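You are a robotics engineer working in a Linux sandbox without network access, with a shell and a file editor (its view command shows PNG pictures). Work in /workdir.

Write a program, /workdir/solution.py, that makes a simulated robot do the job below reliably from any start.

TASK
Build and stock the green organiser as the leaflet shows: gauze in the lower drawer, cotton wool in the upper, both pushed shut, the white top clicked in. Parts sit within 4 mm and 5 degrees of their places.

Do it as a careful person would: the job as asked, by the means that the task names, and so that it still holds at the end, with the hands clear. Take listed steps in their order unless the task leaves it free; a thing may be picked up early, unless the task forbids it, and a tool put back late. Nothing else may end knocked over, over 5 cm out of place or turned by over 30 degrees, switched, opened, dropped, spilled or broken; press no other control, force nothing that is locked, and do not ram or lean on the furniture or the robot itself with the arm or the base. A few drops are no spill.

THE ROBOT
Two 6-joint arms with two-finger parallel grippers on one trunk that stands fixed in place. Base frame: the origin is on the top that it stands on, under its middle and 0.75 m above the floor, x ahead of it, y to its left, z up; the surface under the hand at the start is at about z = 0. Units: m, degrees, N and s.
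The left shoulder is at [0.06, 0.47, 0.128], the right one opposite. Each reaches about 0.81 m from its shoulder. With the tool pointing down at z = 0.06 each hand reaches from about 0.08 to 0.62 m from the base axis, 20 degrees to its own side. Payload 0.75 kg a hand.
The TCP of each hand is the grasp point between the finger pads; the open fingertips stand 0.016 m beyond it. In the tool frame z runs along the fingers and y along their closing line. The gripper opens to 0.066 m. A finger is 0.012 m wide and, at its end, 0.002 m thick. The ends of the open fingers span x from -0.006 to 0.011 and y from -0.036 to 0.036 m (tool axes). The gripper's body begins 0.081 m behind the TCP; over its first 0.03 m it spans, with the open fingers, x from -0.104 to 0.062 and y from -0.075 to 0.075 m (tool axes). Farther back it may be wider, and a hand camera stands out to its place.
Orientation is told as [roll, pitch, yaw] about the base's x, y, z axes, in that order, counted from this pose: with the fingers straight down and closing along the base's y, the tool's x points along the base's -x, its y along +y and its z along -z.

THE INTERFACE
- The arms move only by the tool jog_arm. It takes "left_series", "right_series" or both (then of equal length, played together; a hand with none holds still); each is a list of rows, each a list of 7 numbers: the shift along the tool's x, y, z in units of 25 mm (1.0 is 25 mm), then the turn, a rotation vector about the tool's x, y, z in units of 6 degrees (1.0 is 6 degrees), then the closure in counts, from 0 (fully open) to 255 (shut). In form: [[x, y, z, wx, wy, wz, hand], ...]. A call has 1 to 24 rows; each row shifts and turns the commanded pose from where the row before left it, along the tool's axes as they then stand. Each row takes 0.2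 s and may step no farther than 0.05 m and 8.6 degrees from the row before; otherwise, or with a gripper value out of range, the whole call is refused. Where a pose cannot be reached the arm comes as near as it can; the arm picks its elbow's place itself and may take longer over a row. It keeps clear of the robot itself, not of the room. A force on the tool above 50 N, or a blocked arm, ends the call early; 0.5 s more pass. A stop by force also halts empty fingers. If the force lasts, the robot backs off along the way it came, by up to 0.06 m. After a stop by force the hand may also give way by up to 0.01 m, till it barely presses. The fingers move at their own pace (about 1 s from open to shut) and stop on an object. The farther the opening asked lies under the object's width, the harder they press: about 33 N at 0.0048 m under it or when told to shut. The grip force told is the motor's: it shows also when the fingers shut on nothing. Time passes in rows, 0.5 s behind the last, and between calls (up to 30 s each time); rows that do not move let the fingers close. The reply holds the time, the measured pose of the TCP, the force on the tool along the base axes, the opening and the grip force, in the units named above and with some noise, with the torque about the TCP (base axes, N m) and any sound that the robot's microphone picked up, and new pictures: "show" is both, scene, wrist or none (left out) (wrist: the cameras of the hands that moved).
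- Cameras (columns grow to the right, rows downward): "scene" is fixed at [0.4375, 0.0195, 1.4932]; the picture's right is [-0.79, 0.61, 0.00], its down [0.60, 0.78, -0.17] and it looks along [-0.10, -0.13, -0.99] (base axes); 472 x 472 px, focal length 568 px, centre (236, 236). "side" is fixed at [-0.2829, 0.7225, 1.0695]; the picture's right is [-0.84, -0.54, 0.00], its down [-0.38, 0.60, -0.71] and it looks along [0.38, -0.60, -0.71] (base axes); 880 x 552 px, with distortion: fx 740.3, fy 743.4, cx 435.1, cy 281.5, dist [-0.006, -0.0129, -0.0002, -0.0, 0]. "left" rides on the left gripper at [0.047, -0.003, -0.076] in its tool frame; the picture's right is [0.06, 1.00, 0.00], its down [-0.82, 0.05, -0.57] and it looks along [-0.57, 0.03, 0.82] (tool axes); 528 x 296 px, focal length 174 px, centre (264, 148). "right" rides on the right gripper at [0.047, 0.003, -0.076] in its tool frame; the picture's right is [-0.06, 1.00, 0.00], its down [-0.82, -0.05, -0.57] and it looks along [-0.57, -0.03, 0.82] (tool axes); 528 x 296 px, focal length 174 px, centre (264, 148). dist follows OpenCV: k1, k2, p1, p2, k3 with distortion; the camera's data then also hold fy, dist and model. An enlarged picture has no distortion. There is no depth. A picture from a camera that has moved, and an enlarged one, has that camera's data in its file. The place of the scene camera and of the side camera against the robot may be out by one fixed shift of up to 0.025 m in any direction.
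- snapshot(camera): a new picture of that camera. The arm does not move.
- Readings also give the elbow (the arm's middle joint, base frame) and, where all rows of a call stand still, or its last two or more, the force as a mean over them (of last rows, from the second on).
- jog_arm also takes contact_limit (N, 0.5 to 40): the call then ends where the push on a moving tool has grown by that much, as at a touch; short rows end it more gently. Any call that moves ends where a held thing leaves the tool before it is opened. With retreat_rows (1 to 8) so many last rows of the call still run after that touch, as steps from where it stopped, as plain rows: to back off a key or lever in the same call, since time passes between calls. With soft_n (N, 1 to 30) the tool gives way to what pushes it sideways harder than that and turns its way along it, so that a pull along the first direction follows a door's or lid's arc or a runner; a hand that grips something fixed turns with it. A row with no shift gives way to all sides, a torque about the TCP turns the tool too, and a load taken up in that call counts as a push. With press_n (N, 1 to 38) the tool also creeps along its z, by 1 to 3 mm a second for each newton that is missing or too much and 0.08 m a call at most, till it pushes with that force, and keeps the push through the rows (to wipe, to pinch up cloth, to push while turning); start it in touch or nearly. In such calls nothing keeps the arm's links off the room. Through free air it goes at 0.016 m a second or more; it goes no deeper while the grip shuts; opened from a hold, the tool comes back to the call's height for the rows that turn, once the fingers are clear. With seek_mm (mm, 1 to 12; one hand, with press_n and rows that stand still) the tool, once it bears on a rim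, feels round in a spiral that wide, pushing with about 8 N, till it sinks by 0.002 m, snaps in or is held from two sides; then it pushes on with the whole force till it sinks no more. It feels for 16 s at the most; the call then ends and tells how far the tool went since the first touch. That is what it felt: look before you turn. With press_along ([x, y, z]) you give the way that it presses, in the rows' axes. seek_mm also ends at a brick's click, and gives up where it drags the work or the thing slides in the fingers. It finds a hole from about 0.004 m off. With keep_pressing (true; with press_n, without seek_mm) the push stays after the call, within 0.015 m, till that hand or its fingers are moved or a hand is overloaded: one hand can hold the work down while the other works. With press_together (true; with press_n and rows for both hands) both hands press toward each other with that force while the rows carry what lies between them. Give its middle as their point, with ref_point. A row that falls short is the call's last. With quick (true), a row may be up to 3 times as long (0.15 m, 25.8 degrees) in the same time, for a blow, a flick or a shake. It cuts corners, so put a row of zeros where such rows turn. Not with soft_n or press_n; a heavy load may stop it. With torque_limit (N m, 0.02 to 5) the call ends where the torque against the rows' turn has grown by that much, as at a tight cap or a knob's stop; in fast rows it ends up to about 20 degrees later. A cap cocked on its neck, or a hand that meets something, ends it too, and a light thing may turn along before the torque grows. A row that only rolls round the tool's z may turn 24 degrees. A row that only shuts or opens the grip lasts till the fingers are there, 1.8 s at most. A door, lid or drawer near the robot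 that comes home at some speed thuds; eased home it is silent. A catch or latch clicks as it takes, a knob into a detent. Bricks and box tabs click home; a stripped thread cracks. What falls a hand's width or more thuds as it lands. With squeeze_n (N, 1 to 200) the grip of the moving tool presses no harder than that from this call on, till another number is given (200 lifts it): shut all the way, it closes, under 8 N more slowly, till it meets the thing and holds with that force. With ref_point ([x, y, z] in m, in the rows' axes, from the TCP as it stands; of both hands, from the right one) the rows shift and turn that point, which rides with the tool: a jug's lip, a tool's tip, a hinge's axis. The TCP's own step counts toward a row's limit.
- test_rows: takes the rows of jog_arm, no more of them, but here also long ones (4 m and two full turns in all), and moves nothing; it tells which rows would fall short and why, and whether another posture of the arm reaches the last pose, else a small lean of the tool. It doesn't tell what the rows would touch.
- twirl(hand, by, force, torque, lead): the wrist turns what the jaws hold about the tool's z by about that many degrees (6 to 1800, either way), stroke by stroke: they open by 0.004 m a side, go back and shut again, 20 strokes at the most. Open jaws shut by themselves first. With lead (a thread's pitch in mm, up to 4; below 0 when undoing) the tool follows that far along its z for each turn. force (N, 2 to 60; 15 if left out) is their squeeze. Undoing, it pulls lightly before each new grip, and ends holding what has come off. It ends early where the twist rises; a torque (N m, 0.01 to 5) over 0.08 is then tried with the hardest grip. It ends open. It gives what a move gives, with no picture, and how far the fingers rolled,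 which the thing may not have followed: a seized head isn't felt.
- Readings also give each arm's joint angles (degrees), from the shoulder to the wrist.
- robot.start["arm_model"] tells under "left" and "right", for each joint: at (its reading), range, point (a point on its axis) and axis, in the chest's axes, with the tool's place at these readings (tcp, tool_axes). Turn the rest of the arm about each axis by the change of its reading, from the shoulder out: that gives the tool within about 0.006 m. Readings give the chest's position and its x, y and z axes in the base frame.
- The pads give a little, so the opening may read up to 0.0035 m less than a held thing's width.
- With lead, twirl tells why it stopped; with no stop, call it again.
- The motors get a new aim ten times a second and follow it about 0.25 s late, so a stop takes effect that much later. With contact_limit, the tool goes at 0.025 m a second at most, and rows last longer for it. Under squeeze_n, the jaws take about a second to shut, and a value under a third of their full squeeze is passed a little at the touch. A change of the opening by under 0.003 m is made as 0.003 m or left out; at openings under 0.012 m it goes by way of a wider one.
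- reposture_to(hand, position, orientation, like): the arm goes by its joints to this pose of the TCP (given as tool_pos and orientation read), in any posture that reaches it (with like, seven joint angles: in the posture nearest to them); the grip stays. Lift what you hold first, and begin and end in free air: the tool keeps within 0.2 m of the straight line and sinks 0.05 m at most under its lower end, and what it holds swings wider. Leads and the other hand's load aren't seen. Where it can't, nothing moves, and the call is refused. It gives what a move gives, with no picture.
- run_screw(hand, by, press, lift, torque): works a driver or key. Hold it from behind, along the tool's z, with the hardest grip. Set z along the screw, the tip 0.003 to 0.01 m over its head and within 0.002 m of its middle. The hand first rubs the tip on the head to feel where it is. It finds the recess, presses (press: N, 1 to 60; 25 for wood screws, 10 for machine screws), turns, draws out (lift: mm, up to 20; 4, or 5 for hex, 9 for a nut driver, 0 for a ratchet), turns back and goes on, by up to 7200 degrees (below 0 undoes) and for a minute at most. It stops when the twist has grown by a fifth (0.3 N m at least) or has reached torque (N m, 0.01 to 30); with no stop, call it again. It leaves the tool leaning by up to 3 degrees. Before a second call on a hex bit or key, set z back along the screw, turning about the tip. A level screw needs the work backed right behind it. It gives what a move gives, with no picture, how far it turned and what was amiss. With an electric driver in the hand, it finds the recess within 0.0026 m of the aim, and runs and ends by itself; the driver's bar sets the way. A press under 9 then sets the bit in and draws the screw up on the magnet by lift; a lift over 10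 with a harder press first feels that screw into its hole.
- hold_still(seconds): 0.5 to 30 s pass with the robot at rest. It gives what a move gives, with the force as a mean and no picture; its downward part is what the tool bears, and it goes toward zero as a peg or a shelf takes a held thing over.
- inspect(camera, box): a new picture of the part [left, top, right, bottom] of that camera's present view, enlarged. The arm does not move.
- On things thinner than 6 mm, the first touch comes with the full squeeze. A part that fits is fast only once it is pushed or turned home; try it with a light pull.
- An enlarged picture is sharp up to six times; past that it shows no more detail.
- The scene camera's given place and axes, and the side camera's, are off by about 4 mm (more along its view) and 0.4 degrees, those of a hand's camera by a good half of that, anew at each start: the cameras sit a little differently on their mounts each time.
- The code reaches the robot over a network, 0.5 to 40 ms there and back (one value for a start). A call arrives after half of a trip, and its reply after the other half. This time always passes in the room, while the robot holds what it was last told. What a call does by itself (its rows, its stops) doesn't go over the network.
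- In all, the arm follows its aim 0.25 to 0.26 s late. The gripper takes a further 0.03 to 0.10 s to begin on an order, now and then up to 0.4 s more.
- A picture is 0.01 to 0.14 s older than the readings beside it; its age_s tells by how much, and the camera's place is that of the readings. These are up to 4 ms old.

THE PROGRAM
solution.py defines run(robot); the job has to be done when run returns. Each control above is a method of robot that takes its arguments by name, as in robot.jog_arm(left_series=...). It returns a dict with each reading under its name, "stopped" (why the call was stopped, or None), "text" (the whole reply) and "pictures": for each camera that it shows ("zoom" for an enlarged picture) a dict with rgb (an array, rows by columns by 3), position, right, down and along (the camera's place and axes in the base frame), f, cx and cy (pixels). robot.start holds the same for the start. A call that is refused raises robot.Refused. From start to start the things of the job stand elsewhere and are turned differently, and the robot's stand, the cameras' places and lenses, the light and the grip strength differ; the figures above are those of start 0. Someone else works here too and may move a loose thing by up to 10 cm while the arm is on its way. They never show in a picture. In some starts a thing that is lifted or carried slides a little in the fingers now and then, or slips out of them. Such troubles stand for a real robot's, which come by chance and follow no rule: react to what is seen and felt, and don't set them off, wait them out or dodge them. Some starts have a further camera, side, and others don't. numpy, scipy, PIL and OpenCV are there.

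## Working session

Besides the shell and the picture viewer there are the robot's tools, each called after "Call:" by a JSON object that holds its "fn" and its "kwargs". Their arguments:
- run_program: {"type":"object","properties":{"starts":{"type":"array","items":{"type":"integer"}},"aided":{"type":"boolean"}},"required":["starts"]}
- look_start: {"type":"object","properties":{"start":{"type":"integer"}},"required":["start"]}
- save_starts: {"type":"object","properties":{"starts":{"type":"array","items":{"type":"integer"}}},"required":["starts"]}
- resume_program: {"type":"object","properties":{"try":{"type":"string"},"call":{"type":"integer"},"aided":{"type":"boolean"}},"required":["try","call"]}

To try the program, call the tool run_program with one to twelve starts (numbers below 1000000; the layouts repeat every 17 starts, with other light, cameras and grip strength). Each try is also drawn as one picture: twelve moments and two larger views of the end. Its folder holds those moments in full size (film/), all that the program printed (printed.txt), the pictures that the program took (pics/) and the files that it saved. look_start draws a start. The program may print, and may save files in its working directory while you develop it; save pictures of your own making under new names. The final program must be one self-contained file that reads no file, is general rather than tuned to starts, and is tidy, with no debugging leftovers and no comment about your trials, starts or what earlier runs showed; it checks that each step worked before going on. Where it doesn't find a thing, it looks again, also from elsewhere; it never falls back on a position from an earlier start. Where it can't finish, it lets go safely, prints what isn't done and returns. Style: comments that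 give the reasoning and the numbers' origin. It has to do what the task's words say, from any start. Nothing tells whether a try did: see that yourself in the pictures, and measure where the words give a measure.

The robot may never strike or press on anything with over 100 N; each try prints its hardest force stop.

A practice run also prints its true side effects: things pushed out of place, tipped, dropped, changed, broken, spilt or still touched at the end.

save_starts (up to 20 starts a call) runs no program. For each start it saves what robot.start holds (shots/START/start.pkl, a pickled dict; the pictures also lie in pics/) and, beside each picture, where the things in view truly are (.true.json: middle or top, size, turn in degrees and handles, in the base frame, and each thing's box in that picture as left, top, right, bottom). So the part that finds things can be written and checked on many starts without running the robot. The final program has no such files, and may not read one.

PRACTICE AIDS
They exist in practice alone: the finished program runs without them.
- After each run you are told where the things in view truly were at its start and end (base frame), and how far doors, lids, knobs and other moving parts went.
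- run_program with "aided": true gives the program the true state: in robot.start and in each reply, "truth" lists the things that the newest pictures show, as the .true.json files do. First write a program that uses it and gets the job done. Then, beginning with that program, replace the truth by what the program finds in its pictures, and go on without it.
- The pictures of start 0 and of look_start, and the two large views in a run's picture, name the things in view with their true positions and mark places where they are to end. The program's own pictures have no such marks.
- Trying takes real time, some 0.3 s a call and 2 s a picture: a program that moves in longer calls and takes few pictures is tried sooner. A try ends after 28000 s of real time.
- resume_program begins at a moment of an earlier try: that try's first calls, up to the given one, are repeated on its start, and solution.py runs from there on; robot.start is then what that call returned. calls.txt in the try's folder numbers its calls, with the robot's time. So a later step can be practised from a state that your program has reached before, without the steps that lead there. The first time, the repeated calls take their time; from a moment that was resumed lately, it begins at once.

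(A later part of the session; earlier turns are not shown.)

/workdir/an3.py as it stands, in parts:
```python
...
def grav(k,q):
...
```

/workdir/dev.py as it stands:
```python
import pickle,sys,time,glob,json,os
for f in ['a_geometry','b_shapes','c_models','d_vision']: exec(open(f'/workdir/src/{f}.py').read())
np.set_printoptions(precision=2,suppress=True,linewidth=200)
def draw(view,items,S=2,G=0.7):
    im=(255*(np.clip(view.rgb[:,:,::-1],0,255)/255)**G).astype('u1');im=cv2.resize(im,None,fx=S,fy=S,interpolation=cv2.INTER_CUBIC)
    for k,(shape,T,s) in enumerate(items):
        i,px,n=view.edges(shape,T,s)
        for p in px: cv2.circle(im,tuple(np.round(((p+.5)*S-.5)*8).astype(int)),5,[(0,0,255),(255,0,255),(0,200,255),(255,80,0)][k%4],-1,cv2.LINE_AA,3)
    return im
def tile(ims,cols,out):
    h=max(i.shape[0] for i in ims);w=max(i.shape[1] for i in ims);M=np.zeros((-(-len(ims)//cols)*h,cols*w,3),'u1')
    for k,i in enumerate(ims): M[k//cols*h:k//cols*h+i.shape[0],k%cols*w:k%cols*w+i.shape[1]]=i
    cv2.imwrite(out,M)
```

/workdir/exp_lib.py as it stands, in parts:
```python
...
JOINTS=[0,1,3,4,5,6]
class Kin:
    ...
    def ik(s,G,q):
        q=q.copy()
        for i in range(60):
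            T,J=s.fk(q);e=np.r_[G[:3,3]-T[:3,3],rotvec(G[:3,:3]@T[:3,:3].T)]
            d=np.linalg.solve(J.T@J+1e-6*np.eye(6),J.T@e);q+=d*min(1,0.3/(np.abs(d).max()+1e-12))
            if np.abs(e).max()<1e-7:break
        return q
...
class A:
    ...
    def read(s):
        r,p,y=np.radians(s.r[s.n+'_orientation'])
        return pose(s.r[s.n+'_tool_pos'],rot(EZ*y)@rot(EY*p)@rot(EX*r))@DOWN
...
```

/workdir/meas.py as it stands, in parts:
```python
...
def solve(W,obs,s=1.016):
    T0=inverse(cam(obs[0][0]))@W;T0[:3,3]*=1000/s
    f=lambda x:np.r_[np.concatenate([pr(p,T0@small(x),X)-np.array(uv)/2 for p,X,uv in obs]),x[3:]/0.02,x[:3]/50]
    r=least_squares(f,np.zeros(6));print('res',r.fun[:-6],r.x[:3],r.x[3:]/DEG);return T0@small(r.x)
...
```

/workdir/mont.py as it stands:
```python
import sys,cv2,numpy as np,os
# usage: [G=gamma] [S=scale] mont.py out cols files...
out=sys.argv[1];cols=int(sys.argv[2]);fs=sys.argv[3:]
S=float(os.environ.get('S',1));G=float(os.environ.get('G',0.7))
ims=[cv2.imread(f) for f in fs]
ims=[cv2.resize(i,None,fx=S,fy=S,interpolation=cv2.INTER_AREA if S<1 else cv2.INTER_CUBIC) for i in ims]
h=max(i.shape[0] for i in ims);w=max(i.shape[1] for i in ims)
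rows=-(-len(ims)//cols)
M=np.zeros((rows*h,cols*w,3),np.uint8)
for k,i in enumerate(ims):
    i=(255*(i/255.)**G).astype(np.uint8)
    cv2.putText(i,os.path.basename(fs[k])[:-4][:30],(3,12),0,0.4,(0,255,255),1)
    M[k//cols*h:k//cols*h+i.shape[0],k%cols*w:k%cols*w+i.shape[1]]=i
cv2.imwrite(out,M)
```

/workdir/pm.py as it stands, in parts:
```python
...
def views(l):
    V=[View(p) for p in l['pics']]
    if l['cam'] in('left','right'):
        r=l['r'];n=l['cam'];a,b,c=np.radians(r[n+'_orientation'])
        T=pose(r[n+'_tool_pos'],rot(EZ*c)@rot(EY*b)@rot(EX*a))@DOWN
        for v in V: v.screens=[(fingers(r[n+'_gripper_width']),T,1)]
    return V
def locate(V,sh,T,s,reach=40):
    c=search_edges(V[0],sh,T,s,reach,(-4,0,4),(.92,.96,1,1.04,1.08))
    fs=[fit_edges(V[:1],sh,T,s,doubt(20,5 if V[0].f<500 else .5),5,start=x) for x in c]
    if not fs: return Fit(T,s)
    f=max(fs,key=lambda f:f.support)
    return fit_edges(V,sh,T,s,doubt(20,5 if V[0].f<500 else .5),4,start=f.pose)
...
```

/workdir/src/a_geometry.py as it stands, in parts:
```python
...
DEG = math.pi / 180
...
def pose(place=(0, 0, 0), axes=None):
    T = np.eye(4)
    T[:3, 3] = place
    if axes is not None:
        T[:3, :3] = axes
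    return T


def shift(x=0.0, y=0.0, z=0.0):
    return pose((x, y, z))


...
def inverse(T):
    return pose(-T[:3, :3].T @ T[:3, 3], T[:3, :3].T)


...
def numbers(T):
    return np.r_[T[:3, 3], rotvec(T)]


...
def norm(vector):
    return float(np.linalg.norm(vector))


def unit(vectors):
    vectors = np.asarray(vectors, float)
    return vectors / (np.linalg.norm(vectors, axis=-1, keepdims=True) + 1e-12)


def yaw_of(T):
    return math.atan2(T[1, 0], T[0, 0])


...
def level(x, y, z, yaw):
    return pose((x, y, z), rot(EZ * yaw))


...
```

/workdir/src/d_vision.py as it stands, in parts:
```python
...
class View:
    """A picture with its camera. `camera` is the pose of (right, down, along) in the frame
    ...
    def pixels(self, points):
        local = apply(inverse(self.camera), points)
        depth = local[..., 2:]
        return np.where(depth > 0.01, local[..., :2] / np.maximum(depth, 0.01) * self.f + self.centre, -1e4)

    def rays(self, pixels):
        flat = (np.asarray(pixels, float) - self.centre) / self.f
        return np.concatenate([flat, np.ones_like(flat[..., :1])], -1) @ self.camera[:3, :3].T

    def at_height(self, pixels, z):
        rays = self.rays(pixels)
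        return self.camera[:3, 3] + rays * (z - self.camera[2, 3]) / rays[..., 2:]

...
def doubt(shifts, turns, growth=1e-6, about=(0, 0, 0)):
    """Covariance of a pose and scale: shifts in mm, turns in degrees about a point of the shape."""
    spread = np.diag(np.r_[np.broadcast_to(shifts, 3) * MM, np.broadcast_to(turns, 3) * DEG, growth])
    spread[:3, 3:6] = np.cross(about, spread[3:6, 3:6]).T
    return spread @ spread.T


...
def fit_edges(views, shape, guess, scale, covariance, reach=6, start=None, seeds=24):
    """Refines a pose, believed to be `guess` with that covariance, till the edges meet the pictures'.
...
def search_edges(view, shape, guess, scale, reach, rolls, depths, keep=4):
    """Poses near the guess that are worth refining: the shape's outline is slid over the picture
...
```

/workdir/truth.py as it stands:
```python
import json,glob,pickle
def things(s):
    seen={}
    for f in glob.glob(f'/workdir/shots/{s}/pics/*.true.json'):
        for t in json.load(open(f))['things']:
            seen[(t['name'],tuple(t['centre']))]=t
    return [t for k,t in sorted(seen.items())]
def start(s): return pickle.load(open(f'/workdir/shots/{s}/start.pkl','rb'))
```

```bash
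cd /workdir && cat > an5.py <<'EOF'
exec(open('an3.py').read().split("for run,s in")[0])
for run,s in(('runs/009_start18',18),('runs/009_start1',1)):
    st=truth.start(s);k=Kin(st['arm_model']['right']);F=pickle.load(open(run+'/fits.pkl','rb'))
    if s==18: print({a:b for a,b in st.items() if a not in('pictures','text')})
    prev=np.radians(st['right_joint angles'])[JOINTS];E=[];D=[];Gs=[]
    for f in F:
        q=k.ik(f['tool'],np.radians(f['q'])[JOINTS]);c=k.ik(f['cmd'],q)
        if s==18: print(f['name'],'moved',(q-prev)/DEG,'cmd-q',(c-q)/DEG,grav(k,q)[1:5],f['F'])
        E.append((c-q)/DEG);D.append((q-prev)/DEG);Gs.append(grav(k,q));prev=q
    E,D,Gs=[np.array(a)[1:27] for a in(E,D,Gs)]
    for j in range(6):
        for sg in(1,-1):
            m=D[:,j]*sg>1;A=np.c_[np.ones(m.sum()),Gs[m,j]];x=np.linalg.lstsq(A,E[m,j],rcond=1e-3)[0];print(j,sg,x,(A@x-E[m,j]).std().round(3),E[m,j].mean().round(2))
EOF
python3 an5.py
```

```text
{'stopped': None, 'time': 0.0, 'left_tool_pos': [0.2999, 0.4704, 0.3109], 'left_orientation': [0.0, 0.7, 0.0], 'left_ft_force': [0.4, 0.2, -0.4], 'left_ft_torque': [0.03, -0.02, 0.04], 'left_gripper_width': 0.066, 'left_grip_force': 0.1, 'left_joint angles': [-0.1, -20.0, 0.0, 94.4, 0.0, 106.3, -0.2], 'left_elbow': [0.0139, 0.47, 0.4298], 'right_tool_pos': [0.29, -0.3021, 0.3159], 'right_orientation': [-0.6, 0.6, 0.0], 'right_ft_force': [0.6, 0.2, 0.0], 'right_ft_torque': [0.03, 0.03, -0.01], 'right_gripper_width': 0.066, 'right_grip_force': 0.0, 'right_joint angles': [36.2, -11.4, 0.0, 85.6, -0.1, 106.7, 36.1], 'right_elbow': [0.0591, -0.4701, 0.4339], 'chest position': [0.0001, 0.0001, 0.1279], 'chest axes': [[1.0, 0.0, 0.0], [0.0, 1.0, 0.0], [0.0, 0.0, 1.0]], 'arm_model': {'left': {'at': [-0.11, -19.95, 0.0, 94.42, -0.02, 106.27, -0.2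], 'range': [[-175.0, 175.0], [-104.0, 70.0], [0.0, 0.0], [2.0, 178.0], [-175.0, 175.0], [-105.0, 126.0], [-175.0, 175.0]], 'point': [[0.06, 0.47, -0.048], [0.06, 0.47, 0.0], [0.06, 0.47, 0.0], [0.0136, 0.4699, 0.3024], [0.2063, 0.4703, 0.3559], [0.3027, 0.4705, 0.3827], [0.3013, 0.4705, 0.2779]], 'axis': [[0.0, 0.0, -1.0], [-0.002, 1.0, 0.0], [0.0, 0.0, 0.0], [-0.002, 1.0, 0.0], [-0.9635, -0.0019, -0.2677], [-0.0021, 1.0, 0.0004], [0.0129, -0.0004, 0.9999]], 'slides': [False, False, False, False, False, False, False], 'tcp': [0.3002, 0.4706, 0.1829], 'tool_axes': [[-0.9999, 0.0006, 0.0121], [0.0006, 1.0, 0.0004], [-0.0121, 0.0004, -0.9999]]}, 'right': {'at': [36.21, -11.38, 0.0, 85.56, -0.1, 106.68, 36.1], 'range': [[-175.0, 175.0], [-104.0, 70.0], [0.0, 0.0], [2.0, 178.0], [-175.0, 175.0], [-105.0, 126.0], [-175.0, 175.0]], 'point': [[0.06, -0.47, -0.048], [0.06, -0.47, 0.0], [0.06, -0.47, 0.0], [0.0593, -0.4705, 0.3059], [0.2146, -0.3568, 0.3604], [0.2922, -0.3, 0.3877], [0.291, -0.301, 0.283]], 'axis': [[0.0, 0.0, 1.0], [-0.5908, 0.8068, 0.0], [0.0, 0.0, 0.0], [-0.5908, 0.8068, 0.0], [0.7763, 0.5684, 0.2726], [-0.5904, 0.8071, -0.0017], [-0.0112, -0.0102, -0.9999]], 'slides': [False, False, False, False, False, False, False], 'tcp': [0.2901, -0.302, 0.188], 'tool_axes': [[-0.9999, -0.0007, 0.0104], [-0.0008, 0.9999, -0.0102], [-0.0104, -0.0102, -0.9999]]}}}
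c00 moved [ 23.31  61.17 -67.44 -12.37  16.89 -30.16] cmd-q [ 0.21  2.58 -4.52 -0.6   2.11 -0.75] [ 9.32  3.31  0.13 -0.15] [-5.6, -9.7, -3.9]
c01 moved [ -4.28 -17.11  35.19   9.84 -24.82  17.24] cmd-q [ 0.25  0.51 -2.67 -0.06  1.37 -0.18] [ 8.44  3.68  0.04 -0.07] [12.9, 18.4, 4.4]
c02 moved [  2.81 -20.07  29.12  -6.55 -18.87 -50.63] cmd-q [ 0.07  0.1  -1.26 -0.07  0.43 -0.96] [6.58 3.81 0.12 0.07] [8.2, 12.9, 3.5]
c03 moved [  1.93 -11.99  26.62  -6.51 -29.8   59.92] cmd-q [-0.12  0.37 -1.41  0.28  0.23 -1.21] [5.22 3.81 0.15 0.26] [6.6, 10.8, 0.7]
c04 moved [-11.23   0.33 -13.79  11.81  14.94 -69.37] cmd-q [-0.2   2.03 -2.94  0.22  1.22 -1.1 ] [5.43 3.99 0.05 0.25] [-6.7, -8.3, -5.1]
c05 moved [  4.1   16.85 -15.78  -6.55  11.43   9.29] cmd-q [ 0.05  2.13 -3.62 -0.37  1.84 -0.42] [7.14 3.81 0.14 0.08] [-6.6, -9.9, -4.6]
c06 moved [ -6.48 -25.75  33.87  13.21 -27.46  24.12] cmd-q [ 0.1   0.71 -1.72  0.03  0.94 -0.22] [ 4.35  3.96 -0.03  0.34] [6.2, 8.1, 2.2]
c07 moved [  9.75  -3.83  10.45 -12.94  -8.32 -49.54] cmd-q [ 0.02  0.62 -1.49  0.29  0.85 -1.27] [3.77 3.84 0.08 0.35] [6.5, 9.5, 1.8]
c08 moved [-13.01  40.48 -62.1   14.29  52.36  27.56] cmd-q [ 0.32  2.85 -4.88 -0.16  2.48  0.22] [ 8.11  3.71 -0.06 -0.05] [-11.2, -10.6, -3.9]
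c09 moved [ -1.58  -7.63  15.18   3.4  -12.27   7.14] cmd-q [-0.  0. -0. -0.  0.  0.] [ 7.4   3.74 -0.1   0.02] [-10.2, -8.7, -3.9]
c10 moved [ 19.21   7.67 -20.06 -18.59  19.08   1.3 ] cmd-q [ 0.12  0.2  -0.21 -0.1   0.26  0.11] [ 8.08  3.67  0.15 -0.07] [-7.5, -15.8, -5.2]
c11 moved [-22.98   2.22  -2.75  25.31   0.48  83.11] cmd-q [ 0.16 -1.34  0.61  0.33 -0.22  0.5 ] [ 8.27  3.66 -0.19 -0.07] [17.7, 14.1, 5.5]
c12 moved [ 1.55 -7.89 13.1  -2.47 -9.7  -5.69] cmd-q [ 0.  0. -0.  0.  0.  0.] [ 7.61  3.74 -0.16 -0.01] [-13.0, -8.7, -4.8]
c13 moved [ 1.24 -0.98 10.95 -1.6  -8.54 -7.44] cmd-q [-0.  0. -0. -0.  0.  0.] [ 7.43  3.66 -0.14 -0.03] [-4.1, -3.3, -4.2]
c14 moved [ 0.51 -0.39  6.43  3.02 -5.93 -3.15] cmd-q [ 0.  0. -0. -0.  0.  0.] [ 7.31  3.57 -0.17 -0.04] [-6.5, -4.2, -3.8]
c15 moved [ 0.04 -0.07 -0.74  2.73  4.77 11.95] cmd-q [-0.  0. -0.  0.  0.  0.] [ 7.26  3.54 -0.21 -0.09] [1.8, 1.3, 2.7]
c16 moved [  -2.67  -16.65   18.74   -2.17  -26.58 -103.57] cmd-q [ 0.11 -0.95  0.15  0.14 -0.17 -0.1 ] [ 5.74  3.83 -0.15  0.23] [10.1, 9.1, 0.3]
c17 moved [ 19.52  31.13 -53.12 -26.27  46.91 126.74] cmd-q [ 0.1   0.84 -1.78  0.49  0.93  0.24] [ 8.7   3.65  0.17 -0.09] [-10.3, -16.2, -5.9]
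c18 moved [  1.26 -34.11  57.4   -2.13 -48.74 -95.22] cmd-q [ 0.01 -0.9   0.16  0.32 -0.13 -0.35] [5.38 3.81 0.15 0.24] [5.8, 11.6, 0.7]
c19 moved [-14.41  -6.56   7.61  18.75  -7.75  19.77] cmd-q [-0.08 -0.56 -0.14  0.55  0.08 -0.13] [ 4.66  3.87 -0.04  0.34] [7.8, 8.2, 0.6]
c20 moved [-10.27  13.9  -23.91  12.63  24.98 -51.91] cmd-q [ 0.19  0.5  -0.98  0.08  0.35  0.03] [ 6.26  3.85 -0.21  0.13] [-9.7, -6.8, -4.4]
c21 moved [ 28.2    9.77 -19.69 -31.    17.54  88.06] cmd-q [ 0.01  0.79 -1.54 -0.07  0.74  0.03] [7.26 3.79 0.2  0.04] [-5.7, -11.7, -5.1]
c22 moved [  0.62 -24.3   41.09  -9.53 -32.35  27.03] cmd-q [ 0.23 -0.39  0.11 -0.29 -0.3   0.38] [4.58 3.86 0.25 0.21] [5.4, 8.5, 1.4]
c23 moved [ -8.74  10.79 -19.01  16.14  12.91   2.12] cmd-q [ 0.07  0.77 -1.19  0.39  0.5   0.32] [5.88 3.9  0.1  0.18] [-6.1, -9.1, -4.5]
c24 moved [-11.82  20.93 -28.66  16.69  24.38 -91.27] cmd-q [ 0.13  0.63 -1.33  0.22  0.78  0.2 ] [ 7.92  3.71 -0.12 -0.04] [-11.0, -10.6, -4.8]
c25 moved [ 23.23 -21.54  40.2  -35.23 -36.09  74.68] cmd-q [ 0.25 -0.79  0.11 -0.33  0.02  0.31] [5.67 3.76 0.27 0.15] [5.2, 11.4, 0.0]
f00 moved [ -18.45   18.44  -31.88   26.19   27.86 -100.33] cmd-q [-0.01  0.39 -0.92 -0.    0.53 -0.31] [ 7.64  3.73 -0.    0.  ] [-9.9, -10.7, -3.3]
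f01 moved [-0.21  0.09 -0.2  -0.07  0.18 -0.31] cmd-q [-0.04 -0.17  0.03  0.07  0.07 -0.25] [ 7.65  3.73  0.   -0.  ] [5.1, 6.0, 3.4]
f02 moved [-0.35  0.05  0.45  0.02  0.06 -0.35] cmd-q [ 0.06 -0.69  0.31  0.05 -0.25 -0.15] [ 7.64  3.72  0.   -0.01] [8.1, 9.5, 3.1]
f03 moved [ 0.01 -0.01  0.04  0.   -0.03  0.01] cmd-q [ 0.3  -0.22 -0.47  0.05  0.04  0.09] [ 7.64  3.72  0.   -0.01] [1.8, 2.2, -0.6]
f04 moved [ 0.26 -0.01 -0.08 -0.   -0.05  0.16] cmd-q [ 0.29  0.26 -1.13  0.05  0.37  0.18] [ 7.64  3.72  0.   -0.01] [-7.1, -7.4, -3.8]
f05 moved [ 0.19  0.28 -1.   -0.02  0.3   0.19] cmd-q [ 0.34  0.46 -0.89  0.07  0.35  0.24] [ 7.68  3.73  0.   -0.  ] [-9.7, -11.1, -5.2]
f06 moved [ 0.3   0.5  -0.79  0.    0.29  0.3 ] cmd-q [ 0.28  0.45 -0.87  0.07  0.35  0.17] [ 7.73  3.74  0.   -0.  ] [-10.7, -12.2, -4.0]
f07 moved [-0.01  0.02 -0.01 -0.   -0.01 -0.01] cmd-q [ 0.05 -0.05 -0.09  0.07  0.07 -0.06] [ 7.73  3.74  0.   -0.  ] [4.2, 5.8, 3.8]
f08 moved [-0.33  0.02  0.74  0.09 -0.27 -0.23] cmd-q [ 0.13 -0.55 -0.07 -0.03  0.05 -0.07] [ 7.72  3.72 -0.   -0.01] [7.6, 9.1, 2.7]
f09 moved [ 0.07 -0.01  0.77 -0.11 -0.19  0.09] cmd-q [ 0.33 -0.97 -0.15  0.09 -0.01  0.12] [ 7.71  3.71  0.   -0.02] [11.7, 12.6, 1.7]
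f10 moved [ 0.21 -0.26  0.56  0.   -0.29  0.11] cmd-q [ 0.39 -1.14 -0.03  0.09  0.03  0.27] [ 7.68  3.71  0.   -0.02] [12.2, 13.0, 2.2]
f11 moved [ 0.   -0.03  0.03  0.    0.    0.  ] cmd-q [ 0.12 -0.68 -0.74  0.09  0.28  0.  ] [ 7.68  3.71  0.   -0.02] [3.4, 3.8, -2.9]
f12 moved [-0.35  0.02 -0.4   0.06  0.17 -0.26] cmd-q [ 0.2  -0.27 -1.02  0.03  0.37 -0.01] [ 7.68  3.71  0.   -0.01] [-4.4, -4.2, -5.5]
f13 moved [-0.28 -0.05 -0.71  0.05  0.27 -0.29] cmd-q [ 0.21  0.22 -1.   -0.02  0.36  0.01] [ 7.69  3.73 -0.   -0.01] [-7.8, -7.8, -5.3]
f14 moved [-0.15  0.32 -0.93 -0.09  0.26 -0.14] cmd-q [ 0.09  0.34 -0.78  0.07  0.36 -0.12] [ 7.73  3.74  0.   -0.  ] [-10.4, -11.0, -5.1]
f15 moved [ 0.   -0.   -0.02  0.    0.02 -0.  ] cmd-q [ 0.35 -0.1  -0.06  0.07  0.08  0.15] [ 7.73  3.74  0.   -0.  ] [3.7, 5.2, 2.7]
f16 moved [ 0.14  0.02  0.43  0.08 -0.1   0.03] cmd-q [ 0.48 -0.55  0.21 -0.02 -0.08  0.38] [ 7.73  3.73 -0.   -0.01] [7.8, 8.0, 4.2]
f17 moved [ 0.03  0.01  0.31  0.   -0.32  0.13] cmd-q [ 0.45 -0.5   0.37 -0.02 -0.3   0.25] [ 7.72  3.73 -0.   -0.01] [7.3, 7.2, 3.9]
f18 moved [ 0.03 -0.03  0.7  -0.07 -0.74  0.04] cmd-q [ 0.41 -0.4   0.14  0.06 -0.09  0.21] [ 7.72  3.72  0.   -0.  ] [7.3, 7.8, 3.5]
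f19 moved [-0.01 -0.01  0.04 -0.   -0.03 -0.01] cmd-q [ 0.42 -0.46 -0.36  0.06  0.47  0.21] [ 7.72  3.72  0.   -0.  ] [3.2, 3.3, -0.5]
f20 moved [-0.    0.   -0.09  0.03  0.8  -0.  ] cmd-q [ 0.42 -0.52 -0.75  0.03  0.21  0.22] [ 7.71  3.71  0.   -0.01] [-3.2, -3.7, -6.2]
f21 moved [ 0.02  0.05 -0.54  0.    0.49  0.02] cmd-q [ 0.4  -0.63 -0.69  0.03  0.26  0.19] [ 7.72  3.72  0.   -0.01] [-2.6, -4.3, -5.1]
f22 moved [-0.01 -0.09 -0.21 -0.    0.29 -0.01] cmd-q [ 0.41 -0.6  -0.97  0.03  0.51  0.2 ] [ 7.71  3.72  0.   -0.01] [-2.4, -2.4, -4.6]
f23 moved [ 0.03  0.03 -0.05  0.    0.02  0.03] cmd-q [ 0.37 -0.58 -0.43  0.03 -0.05  0.17] [ 7.71  3.72  0.   -0.01] [4.0, 3.1, -1.2]
f24 moved [ 0.04  0.06 -0.11 -0.02 -0.38  0.04] cmd-q [ 0.33 -0.58  0.16  0.04 -0.21  0.13] [ 7.73  3.72  0.   -0.01] [7.1, 7.6, 2.9]
f25 moved [ 0.   -0.01  0.04  0.02 -0.02  1.3 ] cmd-q [ 0.33 -0.57  0.12  0.03 -0.19  0.33] [ 7.72  3.72  0.   -0.01] [5.1, 5.3, 1.4]
f26 moved [-0.02 -0.04  0.07  0.08 -0.1   1.27] cmd-q [ 0.35 -0.53  0.05 -0.05 -0.09  0.56] [ 7.72  3.72 -0.   -0.01] [5.3, 5.4, 1.2]
f27 moved [ 0.16  0.03  0.13 -0.08 -0.22 -0.83] cmd-q [ 0.19 -0.56 -0.07  0.03  0.13 -0.11] [ 7.72  3.72  0.   -0.01] [3.7, 3.1, -0.9]
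f28 moved [-0.06 -0.05  0.27  0.06 -0.16 -1.36] cmd-q [ 0.25 -0.51 -0.35 -0.03  0.29 -0.25] [ 7.72  3.72 -0.   -0.01] [10.4, 10.2, 3.6]
f29 moved [ 0.01 -0.01  0.04 -0.01  0.11 -1.69] cmd-q [ 0.24 -0.49 -0.39 -0.01  0.17 -0.06] [ 7.71  3.72 -0.   -0.01] [5.3, 6.3, 0.0]
f30 moved [-0.01 -0.    0.   -0.02 -0.   -1.31] cmd-q [ 0.25 -0.49 -0.39  0.    0.18 -0.25] [ 7.71  3.72 -0.   -0.01] [4.9, 6.6, 1.0]
f31 moved [-0.01  0.01 -0.02  0.01  0.01  0.98] cmd-q [ 0.27 -0.51 -0.37 -0.01  0.17  0.26] [ 7.71  3.72 -0.   -0.01] [5.4, 5.6, 1.0]
f32 moved [-0.    0.07 -0.12 -0.05  0.13  1.4 ] cmd-q [ 0.27 -0.57 -0.24  0.04  0.04  0.36] [ 7.72  3.72  0.   -0.01] [5.2, 5.3, 0.7]
0 1 [0.05 0.  ] 0.088 0.05
0 -1 [0.09 0.  ] 0.138 0.09
1 1 [ 1.67 -0.12] 1.053 0.78
1 -1 [-0.24  0.02] 0.573 -0.11
2 1 [ 5.43 -1.59] 0.882 -0.58
2 -1 [13.18 -3.95] 1.435 -1.71
3 1 [0.15 0.33] 0.194 0.12
3 -1 [ 0.06 -0.38] 0.251 0.02
4 1 [0.86 0.52] 0.694 0.88
4 -1 [0.22 0.08] 0.468 0.24
5 1 [-0. -0.] 0.404 -0.0
5 -1 [-0.35  0.  ] 0.491 -0.35
0 1 [-0.  0.] 0.158 -0.0
0 -1 [0. 0.] 0.123 0.0
1 1 [ 2.28 -0.25] 0.796 0.43
1 -1 [-0.56  0.05] 0.402 -0.26
2 1 [-0.74  0.13] 0.738 -0.25
2 -1 [22.94 -6.3 ] 1.157 -0.75
3 1 [0.14 0.28] 0.076 0.12
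3 -1 [ 0.18 -0.93] 0.371 0.09
4 1 [0.3  1.72] 0.616 0.36
4 -1 [ 0.2  -1.29] 0.378 -0.01
5 1 [ 0.04 -0.  ] 0.374 0.04
5 -1 [-0.49 -0.  ] 0.469 -0.49
```

```bash
cd /workdir && grep -v '^$' runs/009_start18/printed.txt | cut -c1-600 | head -30; grep -v '^$' runs/009_start1/printed.txt | cut -c1-400 | head -12; sed -n 18,34p runs/009_start18/calls.txt | cut -c1-300
```

```text
STOP stopped in row 4 (right hand): the arm was blocked (upper arm on something outside); the commanded pose is now the measured one
STOP stopped in row 3 (right hand): the arm was blocked; the commanded pose is now the measured one
STOP stopped in row 3 (right hand): the force on the tool passed its limit at 50 N (the readings are from after the stop); the commanded pose is now the measured one
STOP stopped in row 3 (right hand): the force on the tool passed its limit at 50 N (the readings are from after the stop); the commanded pose is now the measured one
STOP stopped in row 4 (right hand): the force on the tool passed its limit at 50 N (the readings are from after the stop); the commanded pose is now the measured one
60 0.05 0.0 85.1
120 0.035 0.1 86.1
180 0.019 0.0 87.1
220 0.01 0.0 88.1
240 0.004 0.1 89.1
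255 0.0 25.6 89.9
STOP stopped in row 4 (right hand): the arm was blocked (upper arm on something outside); the commanded pose is now the measured one
STOP stopped in row 4 (right hand): the force on the tool passed its limit at 50 N (the readings are from after the stop); the commanded pose is now the measured one
STOP stopped in row 4 (right hand): the force on the tool passed its limit at 50 N (the readings are from after the stop); the commanded pose is now the measured one
STOP stopped in row 3 (right hand): the arm was blocked; the commanded pose is now the measured one
STOP stopped in row 5 (right hand): the arm was blocked (upper arm on something outside); the commanded pose is now the measured one
60 0.05 0.1 82.3
120 0.035 0.0 83.3
180 0.019 0.1 84.2
220 0.0099 0.0 85.1
240 0.0041 0.1 86.1
255 0.0 16.7 87.3
18 19.6 s jog_arm
19 19.6 s snapshot
20 20.9 s jog_arm
21 20.9 s snapshot
22 22.2 s jog_arm
23 22.3 s snapshot
24 25.8 s jog_arm
25 25.9 s snapshot
26 27.0 s jog_arm
27 27.0 s snapshot
28 28.1 s jog_arm
29 28.2 s snapshot
30 29.3 s jog_arm
31 29.3 s snapshot
32 30.7 s jog_arm
33 30.8 s snapshot
34 34.3 s jog_arm
```

```bash
cd /workdir && python3 mont.py v/a.png 2 runs/008_start1/scene_shelf.png runs/008_start1/side_shelf.png
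```

```text
(no output)
```

View /workdir/v/a.png

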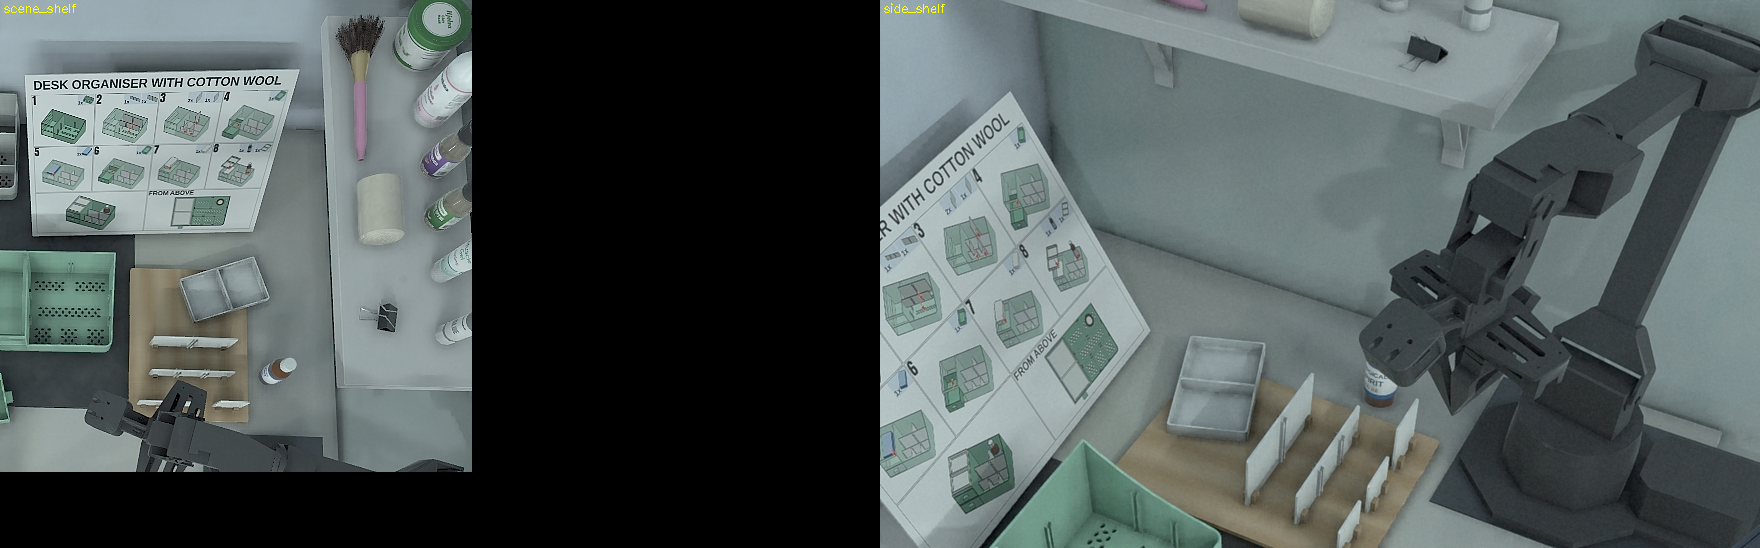

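```bash
cd /workdir && cat > an6.py <<'EOF'
from pm import *
LOG={l['name']:l for l in pickle.load(open('runs/008_start1/log.pkl','rb')) if l['kind']=='look'}
W=level(.387,-.067,-.0015,-89*DEG)
COR={}
for c in('scene','side'):
    n=c+'_s';V=views(LOG[n])+views(LOG[n+'l'])+views(LOG[n+'r']);f=locate(V,SHELL,W,1.016,60);COR[c]=W@inverse(f.pose);print(c,f.match,numbers(inverse(V[0].camera)@COR[c]@V[0].camera)*[1e3,1e3,1e3,57,57,57])
def vw(n):
    v=View(LOG[n]['pics'][0]);v.camera=COR[LOG[n]['cam']]@v.camera;return v
def tri(*obs):
    A=np.zeros((3,3));b=np.zeros(3)
    for v,p in obs:
        d=unit(v.rays(p));M=np.eye(3)-np.outer(d,d);A+=M;b+=M@v.camera[:3,3]
    X=np.linalg.solve(A,b);return X*1000,[round(norm(v.pixels(X)-p),1) for v,p in obs]
a,b=vw('scene_shelf'),vw('side_shelf')
if __name__=='__main__':
    print('shelf corner',tri((a,(337,385)),(b,(613,107))));print('leaf TR',tri((a,(299,69)),(b,(132,92))));print('leaf BR',tri((a,(254,231)),(b,(270,330))))
    print('shelf far',a.at_height((321,17),.388)*1000,'back',b.at_height((678,22),.388)*1000,'front2',b.at_height((140,2),.388)*1000)
    print('leaf TL',a.at_height((25,75),.262)*1000,'BL',a.at_height((33,235),0)*1000)
    print('wall foot',b.at_height((220,232),0)*1000,b.at_height((480,312),0)*1000,'back wall',a.at_height((300,130),0)*1000)
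    for z in(.36,.365,.37,.375): print(z,b.at_height((613,128),z)*1000)
    print({k:(l['cam'],l['r'] and l['r']['right_joint angles']) for k,l in LOG.items() if l['cam'] in('scene','side') or 'arm' in k})
EOF
python3 an6.py; python3 - <<'EOF'
import cv2
im=cv2.imread('/workdir/runs/008_start1/side_shelf.png')[0:200,500:880];im2=cv2.imread('/workdir/runs/008_start1/scene_shelf.png')[272:472,272:472]
import numpy as np
cv2.imwrite('/workdir/v/a.png',cv2.resize((255*(np.hstack([im,im2])/255.)**.7).astype('u1'),None,fx=3,fy=3,interpolation=cv2.INTER_CUBIC))
EOF
```

```text
scene 0.8128548568595124 [10.59  7.12 12.16 -0.31 -0.22  0.29]
side 0.7102111843015652 [12.48 -1.17  7.67  0.03  0.18  0.03]
shelf corner (array([ 190.95, -430.21,  394.98]), [0.4, 0.6])
leaf TR (array([ 702.63, -447.4 ,  263.79]), [0.8, 1.2])
leaf BR (array([ 559.37, -460.07,   -1.23]), [0.2, 0.4])
shelf far [ 687.6 -428.2  388. ] back [ 195.2  -606.34  388.  ] front2 [ 642.73 -405.99  388.  ]
leaf TL [680.55 -29.   262.  ] BL [534.89 -38.2    0.  ]
wall foot [ 712.87 -593.26   -0.  ] [ 358.18 -605.05   -0.  ] back wall [ 770.98 -552.21    0.  ]
0.36 [ 196.36 -458.54  360.  ]
0.365 [ 194.03 -450.22  365.  ]
0.37 [ 191.7  -441.89  370.  ]
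0.375 [ 189.36 -433.57  375.  ]
{'g0': ('side', [47.8, 28.5, 0.0, 64.2, -0.6, 89.0, 47.7]), 'scene_s': ('scene', None), 'scene_sl': ('scene', None), 'scene_sr': ('scene', None), 'scene_w': ('scene', None), 'scene_d': ('scene', None), 'side_s': ('side', None), 'side_sl': ('side', None), 'side_sr': ('side', None), 'side_w': ('side', None), 'side_d': ('side', None), 'scene_t': ('scene', None), 'scene_shelf': ('scene', None), 'side_shelf': ('side', None), 'arm': ('side', [75.6, -24.1, 0.0, 109.8, -0.9, 94.5, 5.5]), 'arm2': ('scene', [75.6, -24.1, 0.0, 109.8, -0.9, 94.5, 5.5]), 'g1': ('scene', [75.6, -24.1, 0.0, 109.8, -0.9, 94.5, 5.5]), 'g2': ('scene', [75.6, -24.1, 0.0, 109.8, -0.9, 94.5, 5.5]), 'g3': ('scene', [75.6, -24.1, 0.0, 109.8, -0.9, 94.5, 5.5]), 'g4': ('scene', [75.6, -24.1, 0.0, 109.8, -0.9, 94.5, 5.5])}
```

View /workdir/v/a.png

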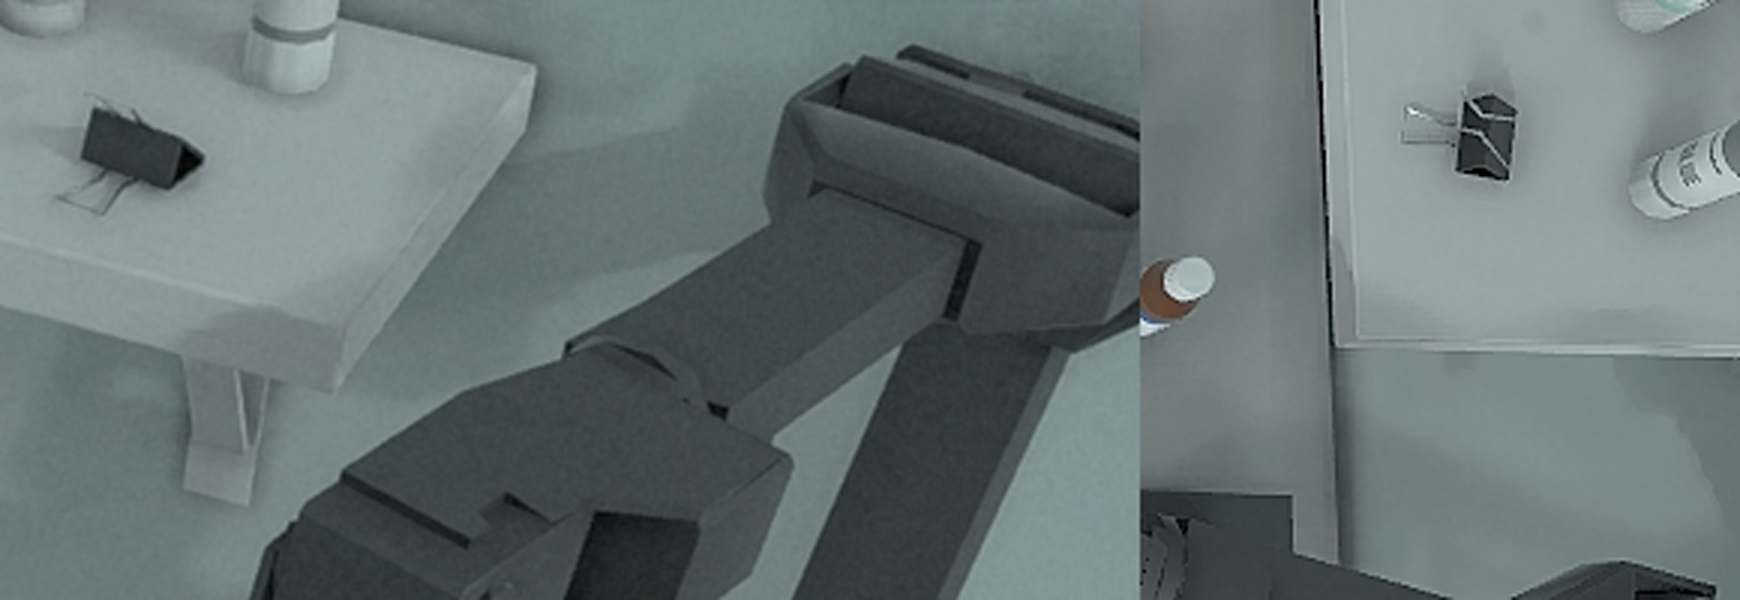

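```bash
cd /workdir && cat > an7.py <<'EOF'
from pm import *
import truth
def shell_truth(s):
    t=[t for t in truth.things(s%17) if 'shell' in t['name']][0]
    return level(*t['centre'][:2],t['foot_top_z'][0],t['yaw']*DEG),t['size'][0]/.24
if __name__=='__main__':
    C={}
    for s in range(34):
        st=truth.start(s);W,sc=shell_truth(s)
        for c in('scene','side'):
            v=View(st['pictures'][c]);cand=search_edges(v,SHELL,W,sc,16,(0,),(1,))
            f=max([fit_edges([v],SHELL,W,sc,doubt((20,20,10),.3),4,start=x) for x in cand],key=lambda f:f.support)
            d=W[:3,3]-f.pose[:3,3];C[s,c]=d;print(s,c,round(f.match,2),d*1000,end='   ')
        print()
    pickle.dump(C,open('camshift.pkl','wb'))
EOF
python3 an7.py
cat > an8.py <<'EOF'
from an7 import *
C=pickle.load(open('camshift.pkl','rb'))
def top(v,z,xs,ys,res=.002):
    X,Y=np.meshgrid(np.arange(xs[1],xs[0],-res),np.arange(ys[1],ys[0],-res),indexing='ij')
    px=v.pixels(np.dstack([X,Y,np.full_like(X,z)])).astype('f4')
    return (255*(np.clip(cv2.remap(v.rgb,px,None,cv2.INTER_CUBIC),0,255)[:,:,::-1]/255)**.75).astype('u1').copy()
if __name__=='__main__':
  ims=[]
  for s in range(17):
    v=View(truth.start(s)['pictures']['scene']);v.camera[:3,3]+=C[s,'scene'];W,sc=shell_truth(s)
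    im=top(v,W[2,3]+.39,(0.05,.8),(-.8,-.2));cv2.putText(im,str(s),(3,15),0,.6,(0,255,255),2)
    for x in np.arange(.1,.8,.1):
        for y in np.arange(-.7,-.2,.1): cv2.circle(im,(int((-.2-y)/.002+.5),int((.8-x)/.002+.5)),1,(0,0,255),-1)
    ims.append(im)
  tile(ims,6,'v/a.png')
EOF
python3 an8.py
```

```text
0 scene 0.6 [ 8.02 14.14 -1.1 ]   0 side 0.56 [-0.89 12.25 -9.98]   
1 scene 0.59 [ -9.21  -7.38 -18.86]   1 side 0.63 [ -8.6  -16.63  -9.05]   
2 scene 0.56 [  3.5   22.31 -18.35]   2 side 0.55 [-2.22  8.15 -7.41]   
3 scene 0.63 [-1.88 -8.61 -8.05]   3 side 0.41 [  0.77 -13.56 -10.74]   
4 scene 0.55 [-9.6   7.87 -3.92]   4 side 0.5 [-7.4  -2.53 -1.84]   
5 scene 0.62 [-10.86  -0.74  -9.05]   5 side 0.52 [-10.26  -1.47  -6.85]   
6 scene 0.6 [ -5.85   0.66 -10.42]   6 side 0.59 [-13.82  -5.44 -10.06]   
7 scene 0.62 [ -2.01 -13.98 -10.98]   7 side 0.58 [  4.6  -12.17 -11.  ]   
8 scene 0.53 [-8.88  8.02 -7.15]   8 side 0.58 [-5.02  6.18 -7.96]   
9 scene 0.52 [ 2.95 -4.54 -3.62]   9 side 0.66 [ 8.2  -7.61 -6.35]   
10 scene 0.63 [13.72 -3.18 -0.75]   10 side 0.67 [ 4.51  3.83 -6.  ]   
11 scene 0.56 [ 11.15 -15.05  -0.75]   11 side 0.63 [ 9.68 -9.53 -4.92]   
12 scene 0.55 [ 14.42 -10.14  -0.27]   12 side 0.48 [ 12.98 -14.51  -3.52]   
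13 scene 0.51 [ 5.9   6.76 -6.62]   13 side 0.5 [11.88  9.67 -6.73]   
14 scene 0.51 [-18.63  -2.57 -10.43]   14 side 0.51 [-4.23  2.85 -8.5 ]   
15 scene 0.58 [ -2.03 -12.05  -7.59]   15 side 0.67 [  3.96  -2.15 -11.19]   
16 scene 0.52 [  6.15   3.6  -18.77]   16 side 0.66 [ 6.91  7.2  -4.11]   
17 scene 0.6 [  9.8    4.19 -11.1 ]   17 side 0.44 [10.57 -3.94 -8.16]   
18 scene 0.67 [-12.43 -19.45  -4.34]   18 side 0.68 [ -7.27 -16.47  -8.73]   
19 scene 0.5 [ -8.02   4.44 -13.71]   19 side 0.64 [-14.01  -8.99  -9.61]   
20 scene 0.52 [ 6.26 -4.99 -7.31]   20 side 0.39 [15.29  0.69 -1.52]   
21 scene 0.7 [15.04  3.1  -1.07]   21 side 0.54 [ 7.52 -7.83 -2.8 ]   
22 scene 0.53 [ -7.54   9.62 -14.25]   22 side 0.35 [ 9.77  1.89 -3.23]   
23 scene 0.53 [-11.29 -15.4    3.  ]   23 side 0.39 [ -4.25   0.55 -13.32]   
24 scene 0.5 [ -2.72   8.45 -20.63]   24 side 0.6 [ 1.26  9.48 -8.09]   
25 scene 0.6 [ -8.27 -15.23  -7.38]   25 side 0.67 [ 0.5  -5.68 -6.21]   
26 scene 0.57 [ 11.44   0.24 -12.46]   26 side 0.41 [ 9.   -0.42 -1.6 ]   
27 scene 0.54 [10.71 12.75 -6.22]   27 side 0.35 [12.75  9.73 -4.16]   
28 scene 0.51 [ 3.02 -0.49 -8.22]   28 side 0.6 [ 6.79 -5.85 -4.75]   
29 scene 0.36 [ 6.21 13.53 -4.75]   29 side 0.39 [ 1.67  8.07 -6.46]   
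30 scene 0.52 [-0.19  2.24 -8.9 ]   30 side 0.36 [11.25  8.95 -7.83]   
31 scene 0.5 [  5.55 -14.45 -11.25]   31 side 0.63 [ 13.39 -10.92  -2.96]   
32 scene 0.52 [-4.87 14.38 -6.93]   32 side 0.54 [ -2.01  12.99 -12.48]   
33 scene 0.66 [ -4.78  23.31 -10.44]   33 side 0.46 [-5.61 -1.09 -7.44]   
```

View /workdir/v/a.png

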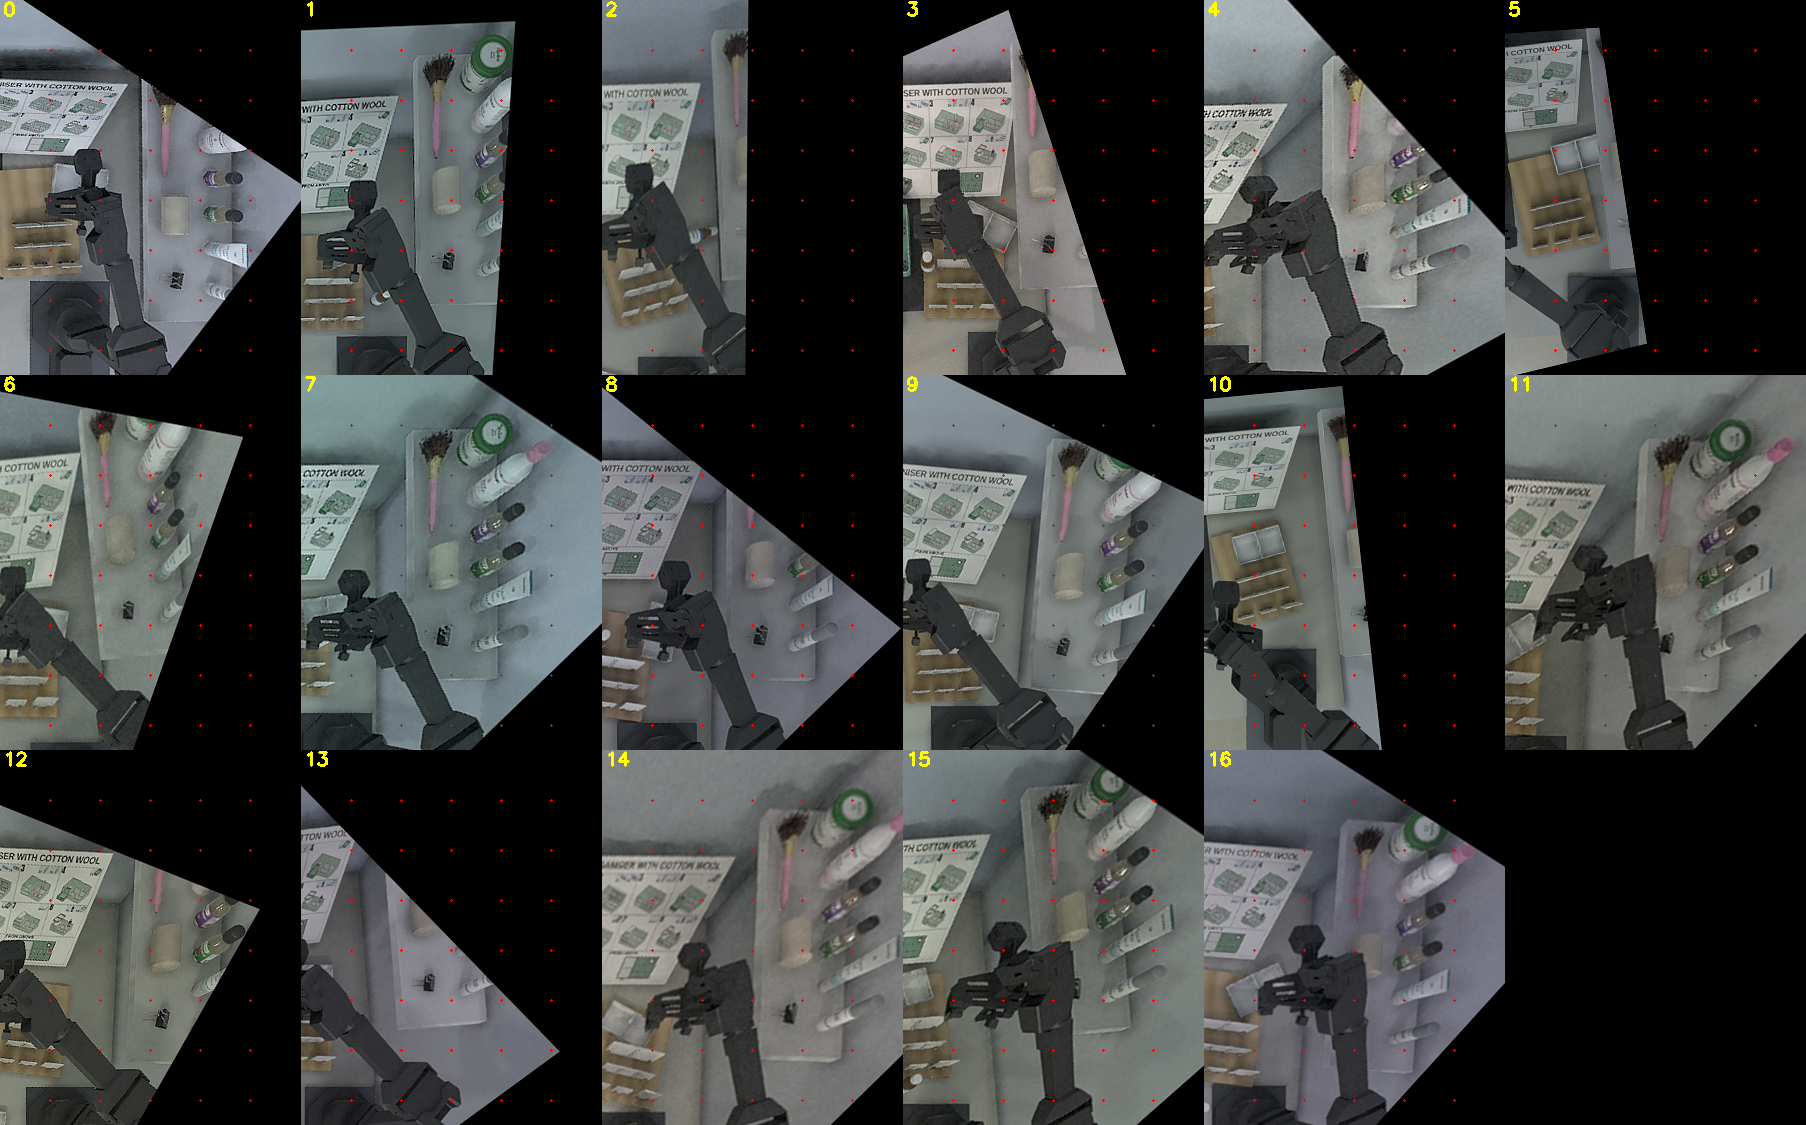

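```bash
cd /workdir && cat > an9.py <<'EOF'
from an8 import *
def room(s):
    t=[t for t in truth.things(s%17) if t['name']=='binder clip'][0];W,sc=shell_truth(s)
    return level(*t['centre'][:2],W[2,3],(t['yaw']+12)*DEG)@shift(-.083,.045,0)
if __name__=='__main__':
  ims=[]
  for s in range(17):
    v=View(truth.start(s)['pictures']['scene']);v.camera[:3,3]+=C[s,'scene'];v.camera=inverse(room(s))@v.camera;print(s,room(s)[:3,3]*1000,round(yaw_of(room(s))/DEG),numbers(inverse(room(s))@shell_truth(s)[0])*[1e3,1e3,1e3,57.3,57.3,57.3])
    im=top(v,0,(-.25,.7),(-.25,1.1),.003);cv2.putText(im,str(s),(3,15),0,.6,(0,255,255),2)
    for x in np.arange(-.2,.7,.1):
        for y in np.arange(-.2,1.1,.1): cv2.circle(im,(int((1.1-y)/.003+.5),int((.7-x)/.003+.5)),1,(0,0,255),-1)
    ims.append(im)
  tile(ims[:16],4,'v/a.png')
EOF
python3 an9.py
```

```text
0 [ 157.76 -497.41    0.  ] 3 [231.28 395.84   0.     0.     0.   -85.01]
1 [ 191.76 -442.41   -1.  ] 3 [214.62 364.67   0.    -0.    -0.   -92.01]
2 [ 243.39 -455.41   -2.  ] 5 [214.93 350.     0.     0.     0.   -86.01]
3 [ 225.06 -437.9    -1.  ] 4 [220.45 372.43   0.    -0.    -0.   -92.01]
4 [ 190.48 -455.92   -1.  ] 2 [183.34 392.76   0.     0.     0.   -88.01]
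5 [ 264.54 -415.99   -9.  ] 8 [219.27 356.95   0.     0.     0.   -85.01]
6 [ 239.13 -409.45   -9.  ] 7 [210.58 378.61   0.    -0.    -0.   -92.01]
7 [ 195.48 -428.92   -4.  ] 2 [228.07 384.2    0.    -0.    -0.   -97.01]
8 [ 194.48 -458.92   -8.  ] 2 [215.83 377.62   0.    -0.    -0.   -92.01]
9 [ 176.47 -456.72    0.  ] -3 [203.03 358.84   0.    -0.    -0.   -96.01]
10 [ 235.13 -478.45   -3.  ] 7 [186.6  396.67   0.    -0.    -0.   -95.01]
11 [ 185.8  -465.56   -1.  ] -1 [209.61 379.27   0.    -0.    -0.   -92.01]
12 [ 177.8  -463.56   -2.  ] -1 [ 223.93  361.52    0.     -0.     -0.   -103.01]
13 [ 250.13 -409.45   -6.  ] 7 [202.08 350.44   0.     0.     0.   -83.01]
14 [ 193. -522.    0.] 0 [188.   378.     0.    -0.    -0.   -92.01]
15 [ 234.13 -495.45   -5.  ] 7 [198.93 374.     0.    -0.    -0.   -92.01]
16 [ 168.62 -454.13   -6.  ] -2 [214.32 377.84   0.    -0.    -0.   -92.01]
```

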